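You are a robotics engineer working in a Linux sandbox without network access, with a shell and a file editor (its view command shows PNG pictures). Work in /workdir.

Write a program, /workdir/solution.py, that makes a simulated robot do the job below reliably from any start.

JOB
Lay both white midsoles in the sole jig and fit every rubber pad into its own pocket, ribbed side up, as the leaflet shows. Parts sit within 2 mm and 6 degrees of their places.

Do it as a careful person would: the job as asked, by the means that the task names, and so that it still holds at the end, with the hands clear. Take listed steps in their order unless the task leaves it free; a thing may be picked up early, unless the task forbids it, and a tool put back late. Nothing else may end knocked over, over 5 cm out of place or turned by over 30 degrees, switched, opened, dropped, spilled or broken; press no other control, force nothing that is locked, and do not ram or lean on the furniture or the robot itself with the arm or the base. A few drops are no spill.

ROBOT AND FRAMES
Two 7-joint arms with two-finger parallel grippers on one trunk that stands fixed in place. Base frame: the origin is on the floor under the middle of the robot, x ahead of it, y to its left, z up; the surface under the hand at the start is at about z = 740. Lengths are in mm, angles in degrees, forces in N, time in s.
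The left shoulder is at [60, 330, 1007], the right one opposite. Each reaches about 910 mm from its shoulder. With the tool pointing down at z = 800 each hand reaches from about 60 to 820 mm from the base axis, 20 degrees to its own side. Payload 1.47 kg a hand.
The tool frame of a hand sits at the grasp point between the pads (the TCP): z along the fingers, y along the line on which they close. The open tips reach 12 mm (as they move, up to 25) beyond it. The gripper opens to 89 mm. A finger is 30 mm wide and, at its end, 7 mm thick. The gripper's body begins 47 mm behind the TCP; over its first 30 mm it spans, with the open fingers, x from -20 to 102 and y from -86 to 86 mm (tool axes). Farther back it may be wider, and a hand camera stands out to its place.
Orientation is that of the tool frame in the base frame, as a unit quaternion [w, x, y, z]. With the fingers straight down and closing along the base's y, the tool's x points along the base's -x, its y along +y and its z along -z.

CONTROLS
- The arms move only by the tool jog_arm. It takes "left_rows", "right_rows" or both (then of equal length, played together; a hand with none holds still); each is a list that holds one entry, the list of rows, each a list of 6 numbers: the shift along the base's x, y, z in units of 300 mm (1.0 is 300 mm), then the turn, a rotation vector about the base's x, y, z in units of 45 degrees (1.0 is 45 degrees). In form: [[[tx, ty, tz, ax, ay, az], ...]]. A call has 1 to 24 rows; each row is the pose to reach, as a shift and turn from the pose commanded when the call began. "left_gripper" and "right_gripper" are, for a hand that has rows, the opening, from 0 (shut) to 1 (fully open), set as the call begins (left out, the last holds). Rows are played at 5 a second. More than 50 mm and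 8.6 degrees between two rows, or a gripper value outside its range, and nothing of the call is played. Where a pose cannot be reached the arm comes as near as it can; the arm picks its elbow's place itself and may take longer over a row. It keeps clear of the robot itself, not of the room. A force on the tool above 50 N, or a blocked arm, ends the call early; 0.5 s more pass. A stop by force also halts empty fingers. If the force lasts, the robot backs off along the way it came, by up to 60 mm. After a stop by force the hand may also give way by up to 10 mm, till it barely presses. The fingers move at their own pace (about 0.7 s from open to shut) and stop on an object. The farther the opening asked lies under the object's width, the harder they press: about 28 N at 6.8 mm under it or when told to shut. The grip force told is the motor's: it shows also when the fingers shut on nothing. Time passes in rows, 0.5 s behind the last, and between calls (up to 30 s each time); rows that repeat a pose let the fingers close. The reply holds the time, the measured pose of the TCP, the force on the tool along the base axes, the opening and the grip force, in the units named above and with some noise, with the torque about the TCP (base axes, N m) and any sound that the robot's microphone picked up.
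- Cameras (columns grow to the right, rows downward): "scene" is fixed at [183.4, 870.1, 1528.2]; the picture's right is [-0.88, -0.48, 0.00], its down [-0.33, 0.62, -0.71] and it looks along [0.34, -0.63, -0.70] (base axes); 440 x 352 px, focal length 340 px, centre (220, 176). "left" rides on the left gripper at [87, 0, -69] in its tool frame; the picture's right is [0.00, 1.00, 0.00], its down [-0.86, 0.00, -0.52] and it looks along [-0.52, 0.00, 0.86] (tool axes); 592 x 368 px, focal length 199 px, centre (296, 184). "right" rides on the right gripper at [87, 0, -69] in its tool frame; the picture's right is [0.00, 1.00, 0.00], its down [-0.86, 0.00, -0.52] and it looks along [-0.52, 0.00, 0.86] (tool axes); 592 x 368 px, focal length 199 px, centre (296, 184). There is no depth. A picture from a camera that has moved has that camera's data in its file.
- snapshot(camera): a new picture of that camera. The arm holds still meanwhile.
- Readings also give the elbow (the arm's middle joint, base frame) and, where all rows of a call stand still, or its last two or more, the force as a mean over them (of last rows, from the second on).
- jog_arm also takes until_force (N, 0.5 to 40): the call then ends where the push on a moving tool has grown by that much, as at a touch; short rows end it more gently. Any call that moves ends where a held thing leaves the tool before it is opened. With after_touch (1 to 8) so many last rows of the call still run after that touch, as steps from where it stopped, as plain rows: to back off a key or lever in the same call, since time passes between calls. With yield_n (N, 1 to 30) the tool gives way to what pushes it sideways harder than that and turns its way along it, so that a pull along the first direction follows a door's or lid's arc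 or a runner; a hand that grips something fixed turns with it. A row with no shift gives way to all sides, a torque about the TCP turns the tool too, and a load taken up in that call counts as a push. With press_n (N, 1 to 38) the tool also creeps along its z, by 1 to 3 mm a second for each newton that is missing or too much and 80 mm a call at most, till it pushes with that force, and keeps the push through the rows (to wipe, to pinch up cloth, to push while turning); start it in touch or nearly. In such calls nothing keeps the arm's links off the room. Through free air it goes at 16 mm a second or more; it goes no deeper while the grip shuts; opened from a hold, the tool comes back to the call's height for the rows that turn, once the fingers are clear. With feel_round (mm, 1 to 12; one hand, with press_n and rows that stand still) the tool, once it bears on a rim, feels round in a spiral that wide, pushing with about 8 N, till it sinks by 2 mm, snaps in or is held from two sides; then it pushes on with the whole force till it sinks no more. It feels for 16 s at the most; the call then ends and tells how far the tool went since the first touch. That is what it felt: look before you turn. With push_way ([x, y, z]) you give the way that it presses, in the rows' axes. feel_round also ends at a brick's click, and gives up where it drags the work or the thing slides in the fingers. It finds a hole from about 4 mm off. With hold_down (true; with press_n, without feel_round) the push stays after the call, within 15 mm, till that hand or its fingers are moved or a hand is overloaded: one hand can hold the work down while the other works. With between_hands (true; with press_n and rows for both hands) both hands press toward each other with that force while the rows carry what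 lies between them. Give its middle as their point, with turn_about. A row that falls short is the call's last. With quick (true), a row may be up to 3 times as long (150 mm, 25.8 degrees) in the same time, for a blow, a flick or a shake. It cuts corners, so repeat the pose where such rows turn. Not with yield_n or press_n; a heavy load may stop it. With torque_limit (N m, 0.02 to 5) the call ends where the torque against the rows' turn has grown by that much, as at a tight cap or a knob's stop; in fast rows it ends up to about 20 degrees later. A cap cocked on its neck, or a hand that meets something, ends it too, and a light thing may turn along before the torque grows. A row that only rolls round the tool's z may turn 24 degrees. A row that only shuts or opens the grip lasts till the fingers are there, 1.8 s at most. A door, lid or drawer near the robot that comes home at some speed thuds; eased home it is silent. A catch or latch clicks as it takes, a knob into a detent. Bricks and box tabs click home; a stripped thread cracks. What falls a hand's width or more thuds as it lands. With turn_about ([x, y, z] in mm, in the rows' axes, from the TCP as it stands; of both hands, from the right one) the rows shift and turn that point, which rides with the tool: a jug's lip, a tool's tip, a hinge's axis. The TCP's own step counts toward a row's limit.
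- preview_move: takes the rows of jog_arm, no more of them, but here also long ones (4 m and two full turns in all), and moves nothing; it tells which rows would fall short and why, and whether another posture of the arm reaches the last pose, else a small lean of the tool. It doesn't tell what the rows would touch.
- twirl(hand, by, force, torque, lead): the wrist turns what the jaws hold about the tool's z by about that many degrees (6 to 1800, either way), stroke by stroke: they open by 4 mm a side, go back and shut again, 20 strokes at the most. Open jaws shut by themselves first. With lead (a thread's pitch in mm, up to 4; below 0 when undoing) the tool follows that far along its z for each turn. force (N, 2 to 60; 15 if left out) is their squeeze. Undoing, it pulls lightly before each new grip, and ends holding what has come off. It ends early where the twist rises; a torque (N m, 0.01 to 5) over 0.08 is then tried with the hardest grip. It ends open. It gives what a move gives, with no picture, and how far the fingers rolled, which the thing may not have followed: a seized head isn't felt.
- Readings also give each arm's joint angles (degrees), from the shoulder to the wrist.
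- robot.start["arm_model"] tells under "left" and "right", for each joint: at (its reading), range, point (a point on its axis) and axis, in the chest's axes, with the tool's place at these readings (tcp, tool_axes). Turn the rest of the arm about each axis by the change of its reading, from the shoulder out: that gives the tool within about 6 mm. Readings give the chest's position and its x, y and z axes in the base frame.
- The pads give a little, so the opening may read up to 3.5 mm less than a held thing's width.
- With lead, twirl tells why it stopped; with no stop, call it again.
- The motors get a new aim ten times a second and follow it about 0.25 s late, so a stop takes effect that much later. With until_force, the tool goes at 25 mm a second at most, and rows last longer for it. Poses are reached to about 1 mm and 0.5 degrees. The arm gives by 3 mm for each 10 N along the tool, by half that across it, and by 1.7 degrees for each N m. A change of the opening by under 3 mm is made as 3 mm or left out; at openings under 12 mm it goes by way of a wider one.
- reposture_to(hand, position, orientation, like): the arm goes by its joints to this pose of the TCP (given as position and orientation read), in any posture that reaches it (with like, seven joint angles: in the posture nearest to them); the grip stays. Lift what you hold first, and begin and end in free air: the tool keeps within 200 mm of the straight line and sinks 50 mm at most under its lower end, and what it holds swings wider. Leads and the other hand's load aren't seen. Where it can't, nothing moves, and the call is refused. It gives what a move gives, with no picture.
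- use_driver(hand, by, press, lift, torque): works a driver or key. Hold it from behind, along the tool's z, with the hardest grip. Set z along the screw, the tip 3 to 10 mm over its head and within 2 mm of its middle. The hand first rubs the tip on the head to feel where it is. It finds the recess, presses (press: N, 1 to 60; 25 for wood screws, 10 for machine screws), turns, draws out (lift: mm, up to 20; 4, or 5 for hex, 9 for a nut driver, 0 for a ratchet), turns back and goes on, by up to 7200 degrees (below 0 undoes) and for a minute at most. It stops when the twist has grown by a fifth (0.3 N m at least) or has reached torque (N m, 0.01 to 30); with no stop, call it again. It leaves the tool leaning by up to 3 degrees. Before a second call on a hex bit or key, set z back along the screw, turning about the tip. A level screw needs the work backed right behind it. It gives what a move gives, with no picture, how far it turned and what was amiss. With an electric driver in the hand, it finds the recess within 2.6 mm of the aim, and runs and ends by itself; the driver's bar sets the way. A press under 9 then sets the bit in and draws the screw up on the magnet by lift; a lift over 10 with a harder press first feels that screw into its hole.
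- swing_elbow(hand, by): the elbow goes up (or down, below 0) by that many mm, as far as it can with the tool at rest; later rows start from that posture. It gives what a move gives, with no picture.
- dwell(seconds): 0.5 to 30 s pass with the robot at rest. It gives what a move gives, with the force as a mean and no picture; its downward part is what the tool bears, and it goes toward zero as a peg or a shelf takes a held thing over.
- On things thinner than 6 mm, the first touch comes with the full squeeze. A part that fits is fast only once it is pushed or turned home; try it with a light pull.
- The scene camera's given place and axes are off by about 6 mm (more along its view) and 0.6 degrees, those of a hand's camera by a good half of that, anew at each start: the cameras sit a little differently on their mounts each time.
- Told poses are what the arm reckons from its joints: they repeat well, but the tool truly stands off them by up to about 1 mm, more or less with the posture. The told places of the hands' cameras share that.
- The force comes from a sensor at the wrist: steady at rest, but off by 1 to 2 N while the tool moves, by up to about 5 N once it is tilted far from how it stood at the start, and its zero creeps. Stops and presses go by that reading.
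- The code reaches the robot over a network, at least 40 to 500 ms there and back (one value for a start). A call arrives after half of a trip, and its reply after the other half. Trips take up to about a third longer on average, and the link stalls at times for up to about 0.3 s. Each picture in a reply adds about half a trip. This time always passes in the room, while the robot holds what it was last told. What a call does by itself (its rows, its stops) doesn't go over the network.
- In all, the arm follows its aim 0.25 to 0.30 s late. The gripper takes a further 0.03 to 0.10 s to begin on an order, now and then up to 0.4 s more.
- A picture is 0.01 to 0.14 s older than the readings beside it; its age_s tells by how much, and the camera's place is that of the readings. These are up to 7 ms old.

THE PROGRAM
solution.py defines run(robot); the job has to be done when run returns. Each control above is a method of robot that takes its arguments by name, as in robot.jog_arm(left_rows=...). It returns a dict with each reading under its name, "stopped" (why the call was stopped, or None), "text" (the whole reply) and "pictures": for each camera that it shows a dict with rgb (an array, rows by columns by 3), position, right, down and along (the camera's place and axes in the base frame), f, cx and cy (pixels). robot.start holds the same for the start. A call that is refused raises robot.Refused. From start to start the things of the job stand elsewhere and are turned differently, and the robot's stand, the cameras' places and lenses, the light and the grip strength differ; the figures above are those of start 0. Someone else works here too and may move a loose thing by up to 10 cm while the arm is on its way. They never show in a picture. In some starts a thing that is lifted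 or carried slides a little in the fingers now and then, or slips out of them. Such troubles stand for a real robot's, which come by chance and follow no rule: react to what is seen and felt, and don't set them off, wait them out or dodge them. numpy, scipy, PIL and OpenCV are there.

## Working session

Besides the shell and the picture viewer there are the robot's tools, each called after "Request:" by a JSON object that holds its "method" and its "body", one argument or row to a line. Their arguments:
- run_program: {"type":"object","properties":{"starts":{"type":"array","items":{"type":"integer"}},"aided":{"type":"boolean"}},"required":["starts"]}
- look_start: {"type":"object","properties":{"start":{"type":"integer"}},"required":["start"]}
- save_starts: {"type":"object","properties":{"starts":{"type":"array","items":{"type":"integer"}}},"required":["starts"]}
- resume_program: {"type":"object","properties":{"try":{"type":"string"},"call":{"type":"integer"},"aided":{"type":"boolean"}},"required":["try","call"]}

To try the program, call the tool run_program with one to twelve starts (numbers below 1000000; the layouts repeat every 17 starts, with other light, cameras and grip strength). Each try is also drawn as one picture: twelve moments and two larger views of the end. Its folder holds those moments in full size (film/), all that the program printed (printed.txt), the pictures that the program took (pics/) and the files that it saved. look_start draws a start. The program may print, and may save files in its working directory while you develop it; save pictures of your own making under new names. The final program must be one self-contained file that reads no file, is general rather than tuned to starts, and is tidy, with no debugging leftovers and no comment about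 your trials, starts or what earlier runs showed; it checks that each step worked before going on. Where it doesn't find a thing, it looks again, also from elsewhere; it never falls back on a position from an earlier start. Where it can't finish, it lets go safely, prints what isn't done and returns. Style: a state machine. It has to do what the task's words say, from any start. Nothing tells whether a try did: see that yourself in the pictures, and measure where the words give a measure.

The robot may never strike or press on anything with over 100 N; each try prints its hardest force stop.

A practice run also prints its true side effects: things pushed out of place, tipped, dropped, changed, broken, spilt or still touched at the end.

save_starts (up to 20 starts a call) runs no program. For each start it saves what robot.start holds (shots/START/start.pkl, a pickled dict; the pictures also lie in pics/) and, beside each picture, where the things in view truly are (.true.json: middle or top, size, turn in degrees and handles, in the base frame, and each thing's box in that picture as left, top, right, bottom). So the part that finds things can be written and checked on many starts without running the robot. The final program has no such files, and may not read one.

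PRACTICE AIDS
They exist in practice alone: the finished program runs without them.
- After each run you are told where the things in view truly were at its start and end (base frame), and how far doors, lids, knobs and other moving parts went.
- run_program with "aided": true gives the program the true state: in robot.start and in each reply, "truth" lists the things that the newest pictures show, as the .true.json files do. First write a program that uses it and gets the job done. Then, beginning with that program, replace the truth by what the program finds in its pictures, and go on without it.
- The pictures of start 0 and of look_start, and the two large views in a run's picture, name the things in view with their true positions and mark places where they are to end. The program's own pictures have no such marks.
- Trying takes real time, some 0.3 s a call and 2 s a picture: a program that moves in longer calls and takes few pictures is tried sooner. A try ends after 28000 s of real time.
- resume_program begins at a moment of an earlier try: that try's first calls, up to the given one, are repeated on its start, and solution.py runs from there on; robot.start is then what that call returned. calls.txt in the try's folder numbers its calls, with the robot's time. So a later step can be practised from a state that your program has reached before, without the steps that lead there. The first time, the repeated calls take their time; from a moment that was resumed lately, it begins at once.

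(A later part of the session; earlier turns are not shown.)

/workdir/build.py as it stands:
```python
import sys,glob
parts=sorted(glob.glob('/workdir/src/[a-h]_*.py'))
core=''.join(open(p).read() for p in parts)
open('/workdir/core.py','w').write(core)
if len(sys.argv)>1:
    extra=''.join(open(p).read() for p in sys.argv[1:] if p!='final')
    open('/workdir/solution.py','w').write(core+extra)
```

Request:
{"method": "run_program", "body": {
  "starts": [4,3],
  "aided": true
}}

```text
start 4: the program ran to its end; ended at 220 s after 114 calls; force stops 0; side effects: none; picture: runs/017_start4/film.png
truly, at the start (base frame, mm): sole jig middle [590.0, -40.0, 753.0], turned -90.0 degrees; midsole middle [594.0, 197.0, 749.0], turned -99.0 degrees; heel pad middle [822.0, 382.0, 745.0], turned 14.0 degrees; arch plate middle [679.0, 314.0, 745.0], turned -136.0 degrees; inner ball pad middle [584.0, -337.0, 745.0], turned 23.0 degrees; outer ball pad middle [379.0, 161.0, 745.0], turned 44.0 degrees; flex pad middle [634.0, -396.0, 745.0], turned -2.0 degrees; toe pad middle [599.0, 372.0, 745.0], turned 131.0 degrees; midsole middle [590.0, -224.0, 749.0], turned -94.0 degrees; heel pad middle [770.0, -425.0, 745.0], turned 113.0 degrees; arch plate middle [424.0, -281.0, 745.0], turned -92.0 degrees; inner ball pad middle [793.0, 248.0, 745.0], turned -32.0 degrees; outer ball pad middle [343.0, -134.0, 745.0], turned -150.0 degrees; flex pad middle [406.0, 314.0, 745.0], turned -173.0 degrees; toe pad middle [466.0, -385.0, 745.0], turned 139.0 degrees; heel lift middle [500.0, 478.0, 743.0], turned -88.0 degrees
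truly, at the end (base frame, mm): sole jig middle [590.0, -40.0, 753.0], turned -90.0 degrees; midsole middle [594.0, 197.0, 749.0], turned -99.0 degrees; heel pad middle [822.0, 382.0, 745.0], turned 14.0 degrees; arch plate middle [679.0, 314.0, 745.0], turned -136.0 degrees; inner ball pad middle [584.0, -337.0, 745.0], turned 23.0 degrees; outer ball pad middle [379.0, 161.0, 745.0], turned 44.0 degrees; flex pad middle [634.0, -396.0, 745.0], turned -2.0 degrees; toe pad middle [599.0, 372.0, 745.0], turned 131.0 degrees; midsole middle [592.0, -95.0, 761.0], turned -90.0 degrees; heel pad middle [770.0, -425.0, 745.0], turned 113.0 degrees; arch plate middle [424.0, -281.0, 745.0], turned -92.0 degrees; inner ball pad middle [793.0, 248.0, 745.0], turned -32.0 degrees; outer ball pad middle [343.0, -134.0, 745.0], turned -150.0 degrees; flex pad middle [406.0, 314.0, 745.0], turned -173.0 degrees; toe pad middle [466.0, -385.0, 745.0], turned 139.0 degrees; heel lift middle [500.0, 478.0, 743.0], turned -88.0 degrees
[61] carry: the right hand stopped on its way (stopped in row 3 (right hand): the held thing left the tool; the commanded pose is now the measured one)
[70] found sole True astray False at [586.0, -225.0, 749.0] tilt 0 in 7s; truth ([-0.0, 0.0, -0.0], 0)
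[88] seated [-0.31, -0.39, 0.71]
[95] toe [(-0.11, -0.2), (0.89, -0.1), (0.79, -0.4), (0.79, -0.2), (1.49, -1.8), (1.49, -1.9), (1.49, -3.4)]
[99] heel [(0.31, -0.4), (0.31, -0.5), (0.71, -2.3)]
[103] +x [(0.49, -1.6), (0.49, -1.9), (0.59, -2.6)]
[110] -x [(0.41, -0.1), (0.41, 0.0), (0.41, -0.2), (1.01, -0.9), (1.01, -1.0), (1.81, -2.5)]
[113] Giving up: done
[114] Not done: sole +1, sole -1, arch +1, arch -1, heel +1, heel -1, outer +1, outer -1, inner +1, inner -1, toe +1, toe -1, flex +1, flex -1

start 3: the program ran to its end; ended at 175 s after 91 calls; force stops 0; side effects: none; picture: runs/017_start3/film.png
truly, at the start (base frame, mm): sole jig middle [590.0, 160.0, 753.0], turned -90.0 degrees; midsole middle [608.0, 340.0, 749.0], turned -94.0 degrees; heel pad middle [595.0, 474.0, 745.0], turned 156.0 degrees; arch plate middle [489.0, 475.0, 745.0], turned 17.0 degrees; inner ball pad middle [812.0, -92.0, 745.0], turned 128.0 degrees; outer ball pad middle [355.0, 389.0, 745.0], turned 25.0 degrees; flex pad middle [710.0, -132.0, 745.0], turned 2.0 degrees; toe pad middle [613.0, 601.0, 745.0], turned 69.0 degrees; midsole middle [497.0, -30.0, 749.0], turned -86.0 degrees; heel pad middle [713.0, -208.0, 745.0], turned -59.0 degrees; arch plate middle [494.0, -136.0, 745.0], turned -95.0 degrees; inner ball pad middle [448.0, 589.0, 745.0], turned -67.0 degrees; outer ball pad middle [425.0, -147.0, 745.0], turned 134.0 degrees; flex pad middle [785.0, 516.0, 745.0], turned 152.0 degrees; toe pad middle [608.0, -170.0, 745.0], turned -93.0 degrees
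truly, at the end (base frame, mm): sole jig middle [590.0, 160.0, 753.0], turned -90.0 degrees; midsole middle [592.0, 214.0, 761.0], turned -90.0 degrees; heel pad middle [595.0, 474.0, 745.0], turned 156.0 degrees; arch plate middle [489.0, 475.0, 745.0], turned 17.0 degrees; inner ball pad middle [812.0, -92.0, 745.0], turned 128.0 degrees; outer ball pad middle [355.0, 389.0, 745.0], turned 25.0 degrees; flex pad middle [710.0, -132.0, 745.0], turned 2.0 degrees; toe pad middle [613.0, 601.0, 745.0], turned 69.0 degrees; midsole middle [497.0, -30.0, 749.0], turned -86.0 degrees; heel pad middle [713.0, -208.0, 745.0], turned -59.0 degrees; arch plate middle [494.0, -136.0, 745.0], turned -95.0 degrees; inner ball pad middle [448.0, 589.0, 745.0], turned -67.0 degrees; outer ball pad middle [425.0, -147.0, 745.0], turned 134.0 degrees; flex pad middle [785.0, 516.0, 745.0], turned 152.0 degrees; toe pad middle [608.0, -170.0, 745.0], turned -93.0 degrees; heel lift middle [500.0, 678.0, 743.0], turned -88.0 degrees
[65] seated [0.26, 0.2, 1.1]
[71] toe [(0.05, -0.2), (0.05, -0.2), (1.06, -0.2), (1.06, -0.0), (1.46, -1.0), (1.56, -2.5)]
[77] heel [(0.84, 0.0), (0.84, 0.1), (1.24, -1.1), (1.24, -1.5), (1.64, -2.8)]
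[81] +x [(0.5, -0.2), (0.5, -0.4), (1.2, -2.2)]
[87] -x [(0.2, 0.5), (0.2, 0.4), (0.7, -1.2), (0.7, -1.5), (0.8, -2.7)]
[90] Giving up: done
[91] Not done: sole +1, sole -1, arch +1, arch -1, heel +1, heel -1, outer +1, outer -1, inner +1, inner -1, toe +1, toe -1, flex +1, flex -1
```

```bash
cd /workdir && python build.py dbg.py
```

```text
(no output)
```

Request:
{"method": "run_program", "body": {
  "starts": [7,8,9,10,11,12],
  "aided": true
}}

```text
start 7: the program ran to its end; ended at 836 s after 428 calls; force stops 0; side effects: none; picture: runs/018_start7/film.png
truly, at the start (base frame, mm): sole jig middle [590.0, 10.0, 753.0], turned -90.0 degrees; midsole middle [636.0, 193.0, 749.0], turned -94.0 degrees; heel pad middle [557.0, 308.0, 745.0], turned 23.0 degrees; arch plate middle [540.0, 433.0, 745.0], turned 6.0 degrees; inner ball pad middle [644.0, -366.0, 745.0], turned -82.0 degrees; outer ball pad middle [829.0, 296.0, 745.0], turned 141.0 degrees; flex pad middle [673.0, -285.0, 745.0], turned 21.0 degrees; toe pad middle [372.0, 66.0, 745.0], turned 58.0 degrees; midsole middle [620.0, -185.0, 749.0], turned -91.0 degrees; heel pad middle [481.0, -355.0, 745.0], turned -30.0 degrees; arch plate middle [574.0, -274.0, 745.0], turned -107.0 degrees; inner ball pad middle [729.0, 445.0, 745.0], turned 170.0 degrees; outer ball pad middle [809.0, -257.0, 745.0], turned -174.0 degrees; flex pad middle [393.0, 236.0, 745.0], turned 19.0 degrees; toe pad middle [306.0, -129.0, 745.0], turned 43.0 degrees
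truly, at the end (base frame, mm): sole jig middle [590.0, 10.0, 753.0], turned -90.0 degrees; midsole middle [593.0, 65.0, 761.0], turned -90.0 degrees; flex pad middle [654.0, -45.0, 770.0], turned -90.0 degrees; heel lift middle [500.0, 528.0, 743.0], turned -88.0 degrees; rubber top piece middle [586.0, 528.0, 743.0], turned -93.0 degrees; heel lift middle [502.0, 620.0, 743.0], turned -93.0 degrees; heel lift middle [590.0, 620.0, 743.0], turned -85.0 degrees; heel lift middle [687.0, 528.0, 743.0], turned -85.0 degrees; heel lift middle [680.0, 621.0, 743.0], turned -97.0 degrees; heel lift middle [697.0, 715.0, 743.0], turned -97.0 degrees
[58] carry: the left hand stopped on its way (stopped in row 3 (left hand): the held thing left the tool; the commanded pose is now the measured one)
[67] found sole True astray False at [625.0, 203.0, 749.0] tilt 0 in 11s; truth ([-0.0, -1.0, 0.0], 0)
[73] approach: the sole is no longer where it was
[428] All parts are in their places.

start 8: the program ran to its end; ended at 831 s after 424 calls; force stops 0; side effects: none; picture: runs/018_start8/film.png
truly, at the start (base frame, mm): sole jig middle [640.0, 60.0, 753.0], turned -90.0 degrees; midsole middle [678.0, 253.0, 749.0], turned -92.0 degrees; heel pad middle [482.0, 327.0, 745.0], turned 141.0 degrees; arch plate middle [615.0, 458.0, 745.0], turned 57.0 degrees; inner ball pad middle [786.0, -211.0, 745.0], turned -133.0 degrees; outer ball pad middle [650.0, 384.0, 745.0], turned -93.0 degrees; flex pad middle [659.0, -199.0, 745.0], turned 22.0 degrees; toe pad middle [579.0, 346.0, 745.0], turned -40.0 degrees; midsole middle [481.0, -129.0, 749.0], turned 99.0 degrees; heel pad middle [404.0, -242.0, 745.0], turned -67.0 degrees; arch plate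 middle [569.0, -252.0, 745.0], turned -100.0 degrees; inner ball pad middle [831.0, 408.0, 745.0], turned -22.0 degrees; outer ball pad middle [772.0, -147.0, 745.0], turned 38.0 degrees; flex pad middle [512.0, 466.0, 745.0], turned 3.0 degrees; toe pad middle [675.0, -305.0, 745.0], turned 14.0 degrees
truly, at the end (base frame, mm): sole jig middle [569.0, 74.0, 753.0], turned -89.0 degrees; midsole middle [571.0, 129.0, 761.0], turned -90.0 degrees; heel pad middle [494.0, 131.0, 770.0], turned -90.0 degrees; arch plate middle [551.0, 135.0, 770.0], turned -89.0 degrees; inner ball pad middle [609.0, 112.0, 770.0], turned -90.0 degrees; outer ball pad middle [599.0, 148.0, 770.0], turned -90.0 degrees; flex pad middle [632.0, 130.0, 770.0], turned -90.0 degrees; toe pad middle [655.0, 129.0, 770.0], turned -90.0 degrees; midsole middle [573.0, 20.0, 761.0], turned -89.0 degrees; heel pad middle [497.0, 17.0, 770.0], turned -90.0 degrees; arch plate middle [553.0, 13.0, 770.0], turned -89.0 degrees; inner ball pad middle [610.0, 38.0, 770.0], turned -89.0 degrees; outer ball pad middle [602.0, 1.0, 770.0], turned -89.0 degrees; flex pad middle [633.0, 20.0, 770.0], turned -89.0 degrees; toe pad middle [657.0, 22.0, 770.0], turned -89.0 degrees; heel lift middle [550.0, 578.0, 743.0], turned -88.0 degrees
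[34] calibrate: the jig is not where it was seen
[424] All parts are in their places.

start 9: the program ran to its end; ended at 816 s after 425 calls; force stops 0; side effects: none; picture: runs/018_start9/film.png
truly, at the start (base frame, mm): sole jig middle [590.0, -40.0, 753.0], turned -90.0 degrees; midsole middle [500.0, 165.0, 749.0], turned -89.0 degrees; heel pad middle [382.0, -54.0, 745.0], turned 137.0 degrees; arch plate middle [751.0, 392.0, 745.0], turned 56.0 degrees; inner ball pad middle [620.0, -305.0, 745.0], turned 174.0 degrees; outer ball pad middle [449.0, 308.0, 745.0], turned 49.0 degrees; flex pad middle [537.0, -397.0, 745.0], turned 38.0 degrees; toe pad middle [522.0, 274.0, 745.0], turned 104.0 degrees; midsole middle [586.0, -222.0, 749.0], turned -89.0 degrees; heel pad middle [920.0, -377.0, 745.0], turned 115.0 degrees; arch plate middle [433.0, -241.0, 745.0], turned -78.0 degrees; inner ball pad middle [640.0, 267.0, 745.0], turned -155.0 degrees; outer ball pad middle [801.0, -308.0, 745.0], turned -163.0 degrees; flex pad middle [381.0, 58.0, 745.0], turned 136.0 degrees; toe pad middle [407.0, -171.0, 745.0], turned -64.0 degrees
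truly, at the end (base frame, mm): sole jig middle [590.0, -40.0, 753.0], turned -90.0 degrees; heel pad middle [517.0, -97.0, 770.0], turned -90.0 degrees; midsole middle [593.0, -94.0, 761.0], turned -90.0 degrees; arch plate middle [574.0, -100.0, 770.0], turned -89.0 degrees; flex pad middle [654.0, -94.0, 770.0], turned -90.0 degrees; rubber top piece middle [586.0, 478.0, 743.0], turned -93.0 degrees; heel lift middle [590.0, 570.0, 743.0], turned -85.0 degrees; heel lift middle [687.0, 478.0, 743.0], turned -85.0 degrees; heel lift middle [680.0, 571.0, 743.0], turned -97.0 degrees; heel press middle [518.0, 750.0, 784.0], turned -90.0 degrees; heel lift middle [697.0, 665.0, 743.0], turned -97.0 degrees; clamp bar middle [618.0, 750.0, 746.0], turned -90.0 degrees
[154] locate: no heel where one was expected
[272] insert: the inner does not go into its seat
[425] All parts are in their places.

start 10: the program ran to its end; ended at 1021 s after 490 calls; force stops 0; side effects: none; picture: runs/018_start10/film.png
truly, at the start (base frame, mm): sole jig middle [590.0, 60.0, 753.0], turned -90.0 degrees; midsole middle [617.0, 249.0, 749.0], turned -100.0 degrees; heel pad middle [602.0, 455.0, 745.0], turned -129.0 degrees; arch plate middle [798.0, 444.0, 745.0], turned 53.0 degrees; inner ball pad middle [704.0, -151.0, 745.0], turned -149.0 degrees; outer ball pad middle [610.0, 385.0, 745.0], turned 59.0 degrees; flex pad middle [550.0, -326.0, 745.0], turned 0.0 degrees; toe pad middle [359.0, 426.0, 745.0], turned 128.0 degrees; midsole middle [541.0, -128.0, 749.0], turned -93.0 degrees; heel pad middle [657.0, -227.0, 745.0], turned 89.0 degrees; arch plate middle [470.0, -210.0, 745.0], turned -73.0 degrees; inner ball pad middle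 [693.0, 404.0, 745.0], turned -129.0 degrees; outer ball pad middle [802.0, -205.0, 745.0], turned -28.0 degrees; flex pad middle [778.0, 335.0, 745.0], turned 94.0 degrees; toe pad middle [442.0, -317.0, 745.0], turned 136.0 degrees
truly, at the end (base frame, mm): sole jig middle [590.0, 60.0, 753.0], turned -90.0 degrees; midsole middle [593.0, 114.0, 761.0], turned -90.0 degrees; heel pad middle [517.0, 115.0, 770.0], turned -90.0 degrees; arch plate middle [574.0, 119.0, 770.0], turned -90.0 degrees; inner ball pad middle [632.0, 96.0, 770.0], turned -90.0 degrees; outer ball pad middle [622.0, 133.0, 770.0], turned -91.0 degrees; flex pad middle [654.0, 115.0, 770.0], turned -90.0 degrees; toe pad middle [678.0, 114.0, 770.0], turned -90.0 degrees; midsole middle [592.0, 6.0, 761.0], turned -90.0 degrees; heel pad middle [516.0, 4.0, 770.0], turned -90.0 degrees; arch plate middle [573.0, 0.0, 770.0], turned -90.0 degrees; inner ball pad middle [629.0, 25.0, 770.0], turned -89.0 degrees; outer ball pad middle [622.0, -13.0, 770.0], turned -89.0 degrees; flex pad middle [653.0, 6.0, 770.0], turned -89.0 degrees; toe pad middle [677.0, 7.0, 770.0], turned -89.0 degrees; heel lift middle [500.0, 578.0, 743.0], turned -88.0 degrees
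[74] approach: the sole is no longer where it was
[200] insert: the heel does not go into its seat
[295] insert: nothing was felt where the seat should be
[490] All parts are in their places.

start 11: the program ran to its end; ended at 598 s after 333 calls; force stops 0; side effects: none; picture: runs/018_start11/film.png
truly, at the start (base frame, mm): sole jig middle [590.0, -40.0, 753.0], turned -90.0 degrees; midsole middle [512.0, 182.0, 749.0], turned -85.0 degrees; heel pad middle [390.0, 42.0, 745.0], turned 60.0 degrees; arch plate middle [705.0, 132.0, 745.0], turned -124.0 degrees; inner ball pad middle [901.0, -300.0, 745.0], turned 122.0 degrees; outer ball pad middle [408.0, 271.0, 745.0], turned -10.0 degrees; flex pad middle [657.0, -422.0, 745.0], turned 9.0 degrees; toe pad middle [530.0, 353.0, 745.0], turned 120.0 degrees; midsole middle [508.0, -234.0, 749.0], turned -100.0 degrees; heel pad middle [506.0, -414.0, 745.0], turned 153.0 degrees; arch plate middle [470.0, -331.0, 745.0], turned -90.0 degrees; inner ball pad middle [803.0, 237.0, 745.0], turned 68.0 degrees; outer ball pad middle [664.0, -279.0, 745.0], turned 163.0 degrees; flex pad middle [702.0, 223.0, 745.0], turned -115.0 degrees; toe pad middle [339.0, -404.0, 745.0], turned -88.0 degrees
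truly, at the end (base frame, mm): sole jig middle [590.0, -40.0, 753.0], turned -90.0 degrees; midsole middle [592.0, 14.0, 761.0], turned -90.0 degrees; heel pad middle [516.0, 16.0, 770.0], turned -91.0 degrees; arch plate middle [573.0, 20.0, 770.0], turned -89.0 degrees; inner ball pad middle [901.0, -300.0, 745.0], turned 122.0 degrees; flex pad middle [657.0, -422.0, 745.0], turned 9.0 degrees; midsole middle [592.0, -94.0, 761.0], turned -90.0 degrees; heel pad middle [516.0, -96.0, 770.0], turned -90.0 degrees; inner ball pad middle [631.0, -76.0, 770.0], turned -90.0 degrees; flex pad middle [702.0, 223.0, 745.0], turned -115.0 degrees; toe pad middle [339.0, -404.0, 745.0], turned -88.0 degrees; heel lift middle [500.0, 478.0, 743.0], turned -88.0 degrees; rubber top piece middle [586.0, 478.0, 743.0], turned -93.0 degrees; heel lift middle [590.0, 570.0, 743.0], turned -85.0 degrees; heel lift middle [687.0, 478.0, 743.0], turned -85.0 degrees; heel lift middle [680.0, 571.0, 743.0], turned -97.0 degrees
[250] approach: no way for the right hand
[253] approach: no way for the right hand
[256] approach: no way for the right hand
[259] approach: no way for the right hand
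[262] approach: no way for the right hand
[265] approach: no way for the right hand
[268] approach: no way for the right hand
[271] approach: no way for the right hand
[274] approach: no way for the right hand
[277] approach: no way for the right hand
[280] approach: no way for the right hand
[283] approach: no way for the right hand
[286] approach: no way for the right hand
[289] approach: no way for the right hand
[292] approach: no way for the right hand
[295] approach: no way for the right hand
[298] approach: no way for the right hand
[301] approach: no way for the right hand
[304] approach: no way for the right hand
[307] approach: no way for the right hand
[310] approach: no way for the right hand
[313] approach: no way for the right hand
[316] approach: no way for the right hand
[319] approach: no way for the right hand
[322] approach: no way for the right hand
[325] approach: no way for the right hand
[328] approach: no way for the right hand
[331] approach: no way for the right hand
[332] Giving up: too many goes at one kind of part
[333] Not done: inner +1, toe +1, toe -1, flex +1, flex -1

start 12: the program ran to its end; ended at 647 s after 373 calls; force stops 0; side effects: none; picture: runs/018_start12/film.png
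truly, at the start (base frame, mm): sole jig middle [590.0, 10.0, 753.0], turned -90.0 degrees; midsole middle [604.0, 198.0, 749.0], turned -82.0 degrees; heel pad middle [395.0, 130.0, 745.0], turned 96.0 degrees; arch plate middle [711.0, 352.0, 745.0], turned -89.0 degrees; inner ball pad middle [360.0, -310.0, 745.0], turned -68.0 degrees; outer ball pad middle [466.0, 402.0, 745.0], turned 31.0 degrees; flex pad middle [638.0, -374.0, 745.0], turned -18.0 degrees; toe pad middle [524.0, 309.0, 745.0], turned -110.0 degrees; midsole middle [580.0, -173.0, 749.0], turned -84.0 degrees; heel pad middle [728.0, -320.0, 745.0], turned -109.0 degrees; arch plate middle [526.0, -326.0, 745.0], turned -88.0 degrees; inner ball pad middle [763.0, 281.0, 745.0], turned -68.0 degrees; outer ball pad middle [864.0, -382.0, 745.0], turned -16.0 degrees; flex pad middle [391.0, 371.0, 745.0], turned -55.0 degrees; toe pad middle [323.0, -185.0, 745.0], turned 177.0 degrees; leaflet middle [858.0, -6.0, 873.0], turned -95.0 degrees
truly, at the end (base frame, mm): sole jig middle [590.0, 10.0, 753.0], turned -90.0 degrees; midsole middle [593.0, 64.0, 761.0], turned -90.0 degrees; heel pad middle [517.0, 65.0, 770.0], turned -89.0 degrees; arch plate middle [574.0, 69.0, 770.0], turned -89.0 degrees; inner ball pad middle [631.0, 46.0, 770.0], turned -90.0 degrees; outer ball pad middle [622.0, 83.0, 770.0], turned -90.0 degrees; flex pad middle [654.0, 65.0, 770.0], turned -89.0 degrees; toe pad middle [678.0, 64.0, 770.0], turned -90.0 degrees; midsole middle [593.0, -44.0, 761.0], turned -90.0 degrees; heel pad middle [518.0, -46.0, 770.0], turned -90.0 degrees; arch plate middle [575.0, -50.0, 770.0], turned -90.0 degrees; inner ball pad middle [632.0, -26.0, 770.0], turned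 -89.0 degrees; outer ball pad middle [622.0, -64.0, 770.0], turned -89.0 degrees; flex pad middle [653.0, -44.0, 770.0], turned -90.0 degrees; toe pad middle [678.0, -43.0, 770.0], turned -90.0 degrees
[373] All parts are in their places.
```

```bash
cd /workdir && show(){ grep -n -m1 -B$3 -A$4 "$2" runs/$1/full.txt | cut -d- -f2- | cut -c1-190; echo ------; }; show 018_start7 "sole is no longer" 7 8; show 018_start10 "sole is no longer" 7 8; show 018_start9 "no heel where" 3 2;  show 018_start9 "does not go into" 18 1; show 018_start10 "does not go into" 18 1; show 018_start10 "nothing was felt" 14 1; show 018_start11 "no way for" 3 0
```

```text
[60 t=135] search 
found sole True astray False at [625.0, 203.0, 749.0] tilt 0 in 11s; truth ([-0.0, -1.0, 0.0], 0)
[67 t=149] locate 
[69 t=158] gauge_bed 
     fit fit_beds q 0.98 n 293 mis 0.08 d [-0.5, -0.2, -0.0, -0.0, 0.0, 0.0]
[71 t=162] approach sole 1 at [624.4, 202.5, 739.6, 267.3, 0.0, 0.0] left line 0 w 54.1 flip 0 pitch 0 depth 12.0 -> 1 [592.2, 64.9, 751.6, 269.9, 0.0, 0.0]
     fit approach q 0.05 n 537 mis 0.93 d [0.2, 0.3, -0.0, 1.2, -0.0, -0.0]
36:approach: the sole is no longer where it was
[73 t=166] recover 
[74 t=167] choose 
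[74 t=167] locate 
[76 t=169] approach sole 1 at [681.9, 242.1, 739.6, 266.7, 0.0, 0.0] left line 0 w 54.1 flip 0 pitch 0 depth 12.0 -> None [320.0, -289.3, 739.6, 207.5, 0.0, 0.0]
     fit approach q 0.99 n 538 mis 0.04 d [-0.4, 0.6, 0.0, 0.1, 0.0, 0.0]
[78 t=172] grip 
     touch [665.3, 249.3, 758.7] f [-0.6, 0.3, 0.9] w 66.0 
[82 t=181] carry 
------
sole +1 is in
[68 t=156] choose 
[68 t=156] locate 
[70 t=160] gauge_bed 
     fit fit_beds q 1.0 n 168 mis 0.02 d [0.5, 0.4, 0.0, 0.0, -0.0, -0.0]
[72 t=164] approach sole -1 at [541.2, -128.4, 740.1, 266.9, 0.0, 0.0] left line 0 w 54.1 flip 0 pitch 0 depth 12.0 -> -1 [591.8, 5.5, 752.1, 269.7, 0.0, 0.0]
     fit approach q 0.12 n 539 mis 0.95 d [-0.5, 0.4, -0.0, -0.5, -0.0, -0.0]
42:approach: the sole is no longer where it was
[74 t=167] recover 
[75 t=169] choose 
[75 t=169] locate 
[77 t=171] gauge_bed 
     fit fit_beds q 1.0 n 168 mis 0.02 d [-0.1, -0.1, 0.0, 0.1, -0.0, -0.0]
[79 t=175] approach sole -1 at [568.5, -141.7, 740.1, 267.2, 0.0, 0.0] left line 0 w 54.1 flip 0 pitch 0 depth 12.0 -> -1 [592.3, 5.9, 752.1, 269.7, 0.0, 0.0]
     fit approach q 0.99 n 535 mis 0.04 d [0.0, 0.2, -0.0, -0.0, 0.0, 0.0]
[81 t=178] grip 
------
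heel -1 is in
[151 t=296] choose 
[151 t=296] locate 
119:locate: no heel where one was expected
[154 t=303] recover 
[155 t=305] choose 
------
[250 t=495] locate 
[252 t=499] approach inner 1 at [619.5, -306.2, 739.6, 174.2, -0.0, -0.0] right line 104 w 27.0 flip 0 pitch 0 depth 4.5 -> 1 [631.0, -4.3, 764.6, 270.4, 0.0, 0.0]
     fit approach q 1.0 n 145 mis 0.04 d [0.4, 0.5, -0.0, -0.0, -0.0, 0.0]
[254 t=503] grip 
     touch [621.5, -306.0, 763.4] f [0.1, 0.2, 0.3] w 38.7 
     truth inner ball pad off [0.1, 0.6, 0.4] tilt 1 z [740.0, 750.0]
     fit fit_held q 0.97 n 67 mis 0.06 d [-0.4, -0.1, 0.0, -0.0, 0.0, -0.0]
[259 t=511] carry 
[261 t=516] aim 
     truth inner ball pad off [0.4, 0.2, 1.7] tilt 1 z [786.0, 797.0]
     fit fit_held q 0.94 n 67 mis 0.1 d [0.0, -0.0, -0.0, -0.0, 0.0, -0.0]
     fit refit_sole q 0.93 n 237 mis 0.11 d [-1.5, 0.3, -0.0, -0.2, -0.0, 0.0]
[262 t=516] insert want [629.01, -2.49, 795.2] tilt 0 w 26.1
     touch [629.8, -1.9, 798.4] f [0.4, -0.1, 0.3] w 26.1 
     touch [628.6, -3.8, 798.7] f [0.6, 0.4, 0.4] w 26.1 
     touch [629.4, -1.1, 799.3] f [0.4, -0.2, 0.7] w 26.1 
     touch [630.0, -2.0, 798.0] f [0.0, 0.0, -0.2] w 26.1 
     touch [627.7, -3.4, 799.1] f [0.2, 0.1, 0.5] w 26.1 
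216:insert: the inner does not go into its seat
[272 t=534] recover 
------
[174 t=368] locate 
[176 t=372] approach heel 1 at [657.4, -227.0, 740.1, 88.7, 0.0, 0.0] right line 90 w 45.5 flip 0 pitch 0 depth 4.5 -> -1 [516.8, 4.0, 765.1, 269.8, 0.0, 0.0]
     fit approach q 1.0 n 194 mis 0.02 d [-0.7, -0.6, -0.0, -0.2, 0.0, 0.0]
[181 t=387] grip 
     touch [656.5, -227.6, 761.4] f [0.6, -0.5, 1.2] w 57.1 
     truth heel pad off [-0.7, 0.6, -0.1] tilt 0 z [740.0, 750.0]
     fit fit_held q 0.93 n 114 mis 0.13 d [-0.0, 0.3, -0.0, -0.0, 0.0, 0.0]
[186 t=395] carry 
[189 t=405] aim 
     truth heel pad off [-0.2, 0.1, 0.8] tilt 0 z [787.0, 797.0]
     fit fit_held q 0.88 n 114 mis 0.2 d [0.0, 0.1, -0.0, 0.0, -0.0, 0.0]
     fit refit_sole q 0.97 n 429 mis 0.05 d [-0.4, 0.2, -0.0, -0.0, -0.0, -0.0]
[190 t=405] insert want [516.37, 4.49, 794.88] tilt 0 w 43.7
     touch [516.1, 4.8, 798.6] f [0.4, -0.7, 0.4] w 43.7 
     touch [516.5, 3.2, 799.1] f [0.6, -0.3, 0.8] w 43.7 
     touch [516.3, 5.9, 798.9] f [0.6, -0.6, 0.5] w 43.7 
     touch [517.3, 4.5, 798.1] f [0.4, -0.2, -0.5] w 43.7 
     touch [515.7, 4.5, 798.2] f [0.3, -0.6, 0.0] w 43.7 
155:insert: the heel does not go into its seat
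[200 t=424] recover 
------
[281 t=578] locate 
[283 t=583] approach inner -1 at [693.2, 403.9, 740.1, -128.5, -0.0, 0.0] left line -104 w 27.0 flip 0 pitch 0 depth 4.5 -> -1 [630.2, 23.6, 765.1, 270.3, 0.0, 0.0]
     fit approach q 0.99 n 145 mis 0.03 d [0.1, -0.3, -0.0, -0.5, -0.0, -0.0]
[285 t=587] grip 
     touch [693.1, 403.1, 764.4] f [0.0, -0.3, 0.6] w 39.3 
     truth inner ball pad off [-0.3, 0.5, -0.1] tilt 0 z [740.0, 750.0]
     fit fit_held q 0.99 n 67 mis 0.05 d [-0.0, -0.0, -0.0, 0.0, 0.0, -0.0]
[290 t=595] carry 
[292 t=601] aim 
     truth inner ball pad off [-1.2, -0.6, -0.0] tilt 0 z [786.0, 796.0]
     fit fit_held q 0.88 n 66 mis 0.14 d [0.1, 0.3, 0.0, 0.0, 0.0, 0.0]
     fit refit_sole q 0.94 n 252 mis 0.07 d [0.9, -0.0, 0.0, -0.1, 0.0, -0.0]
[293 t=601] insert want [630.9, 22.59, 796.01] tilt 0 w 26.0
     touch [630.8, 22.6, 795.6] f [-1.2, 0.5, 4.7] w 26.0 NONE
247:insert: nothing was felt where the seat should be
[295 t=606] recover 
------
[248 t=445] choose 
[248 t=445] locate 
[250 t=449] approach inner 1 at [901.2, -300.0, 740.0, 121.5, 0.0, -0.0] right line 0 w 32.7 flip 180 pitch -55 depth 8.0 -> None [480.0, -219.5, 740.0, 159.2, 0.0, -0.0]
213:approach: no way for the right hand
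------
```

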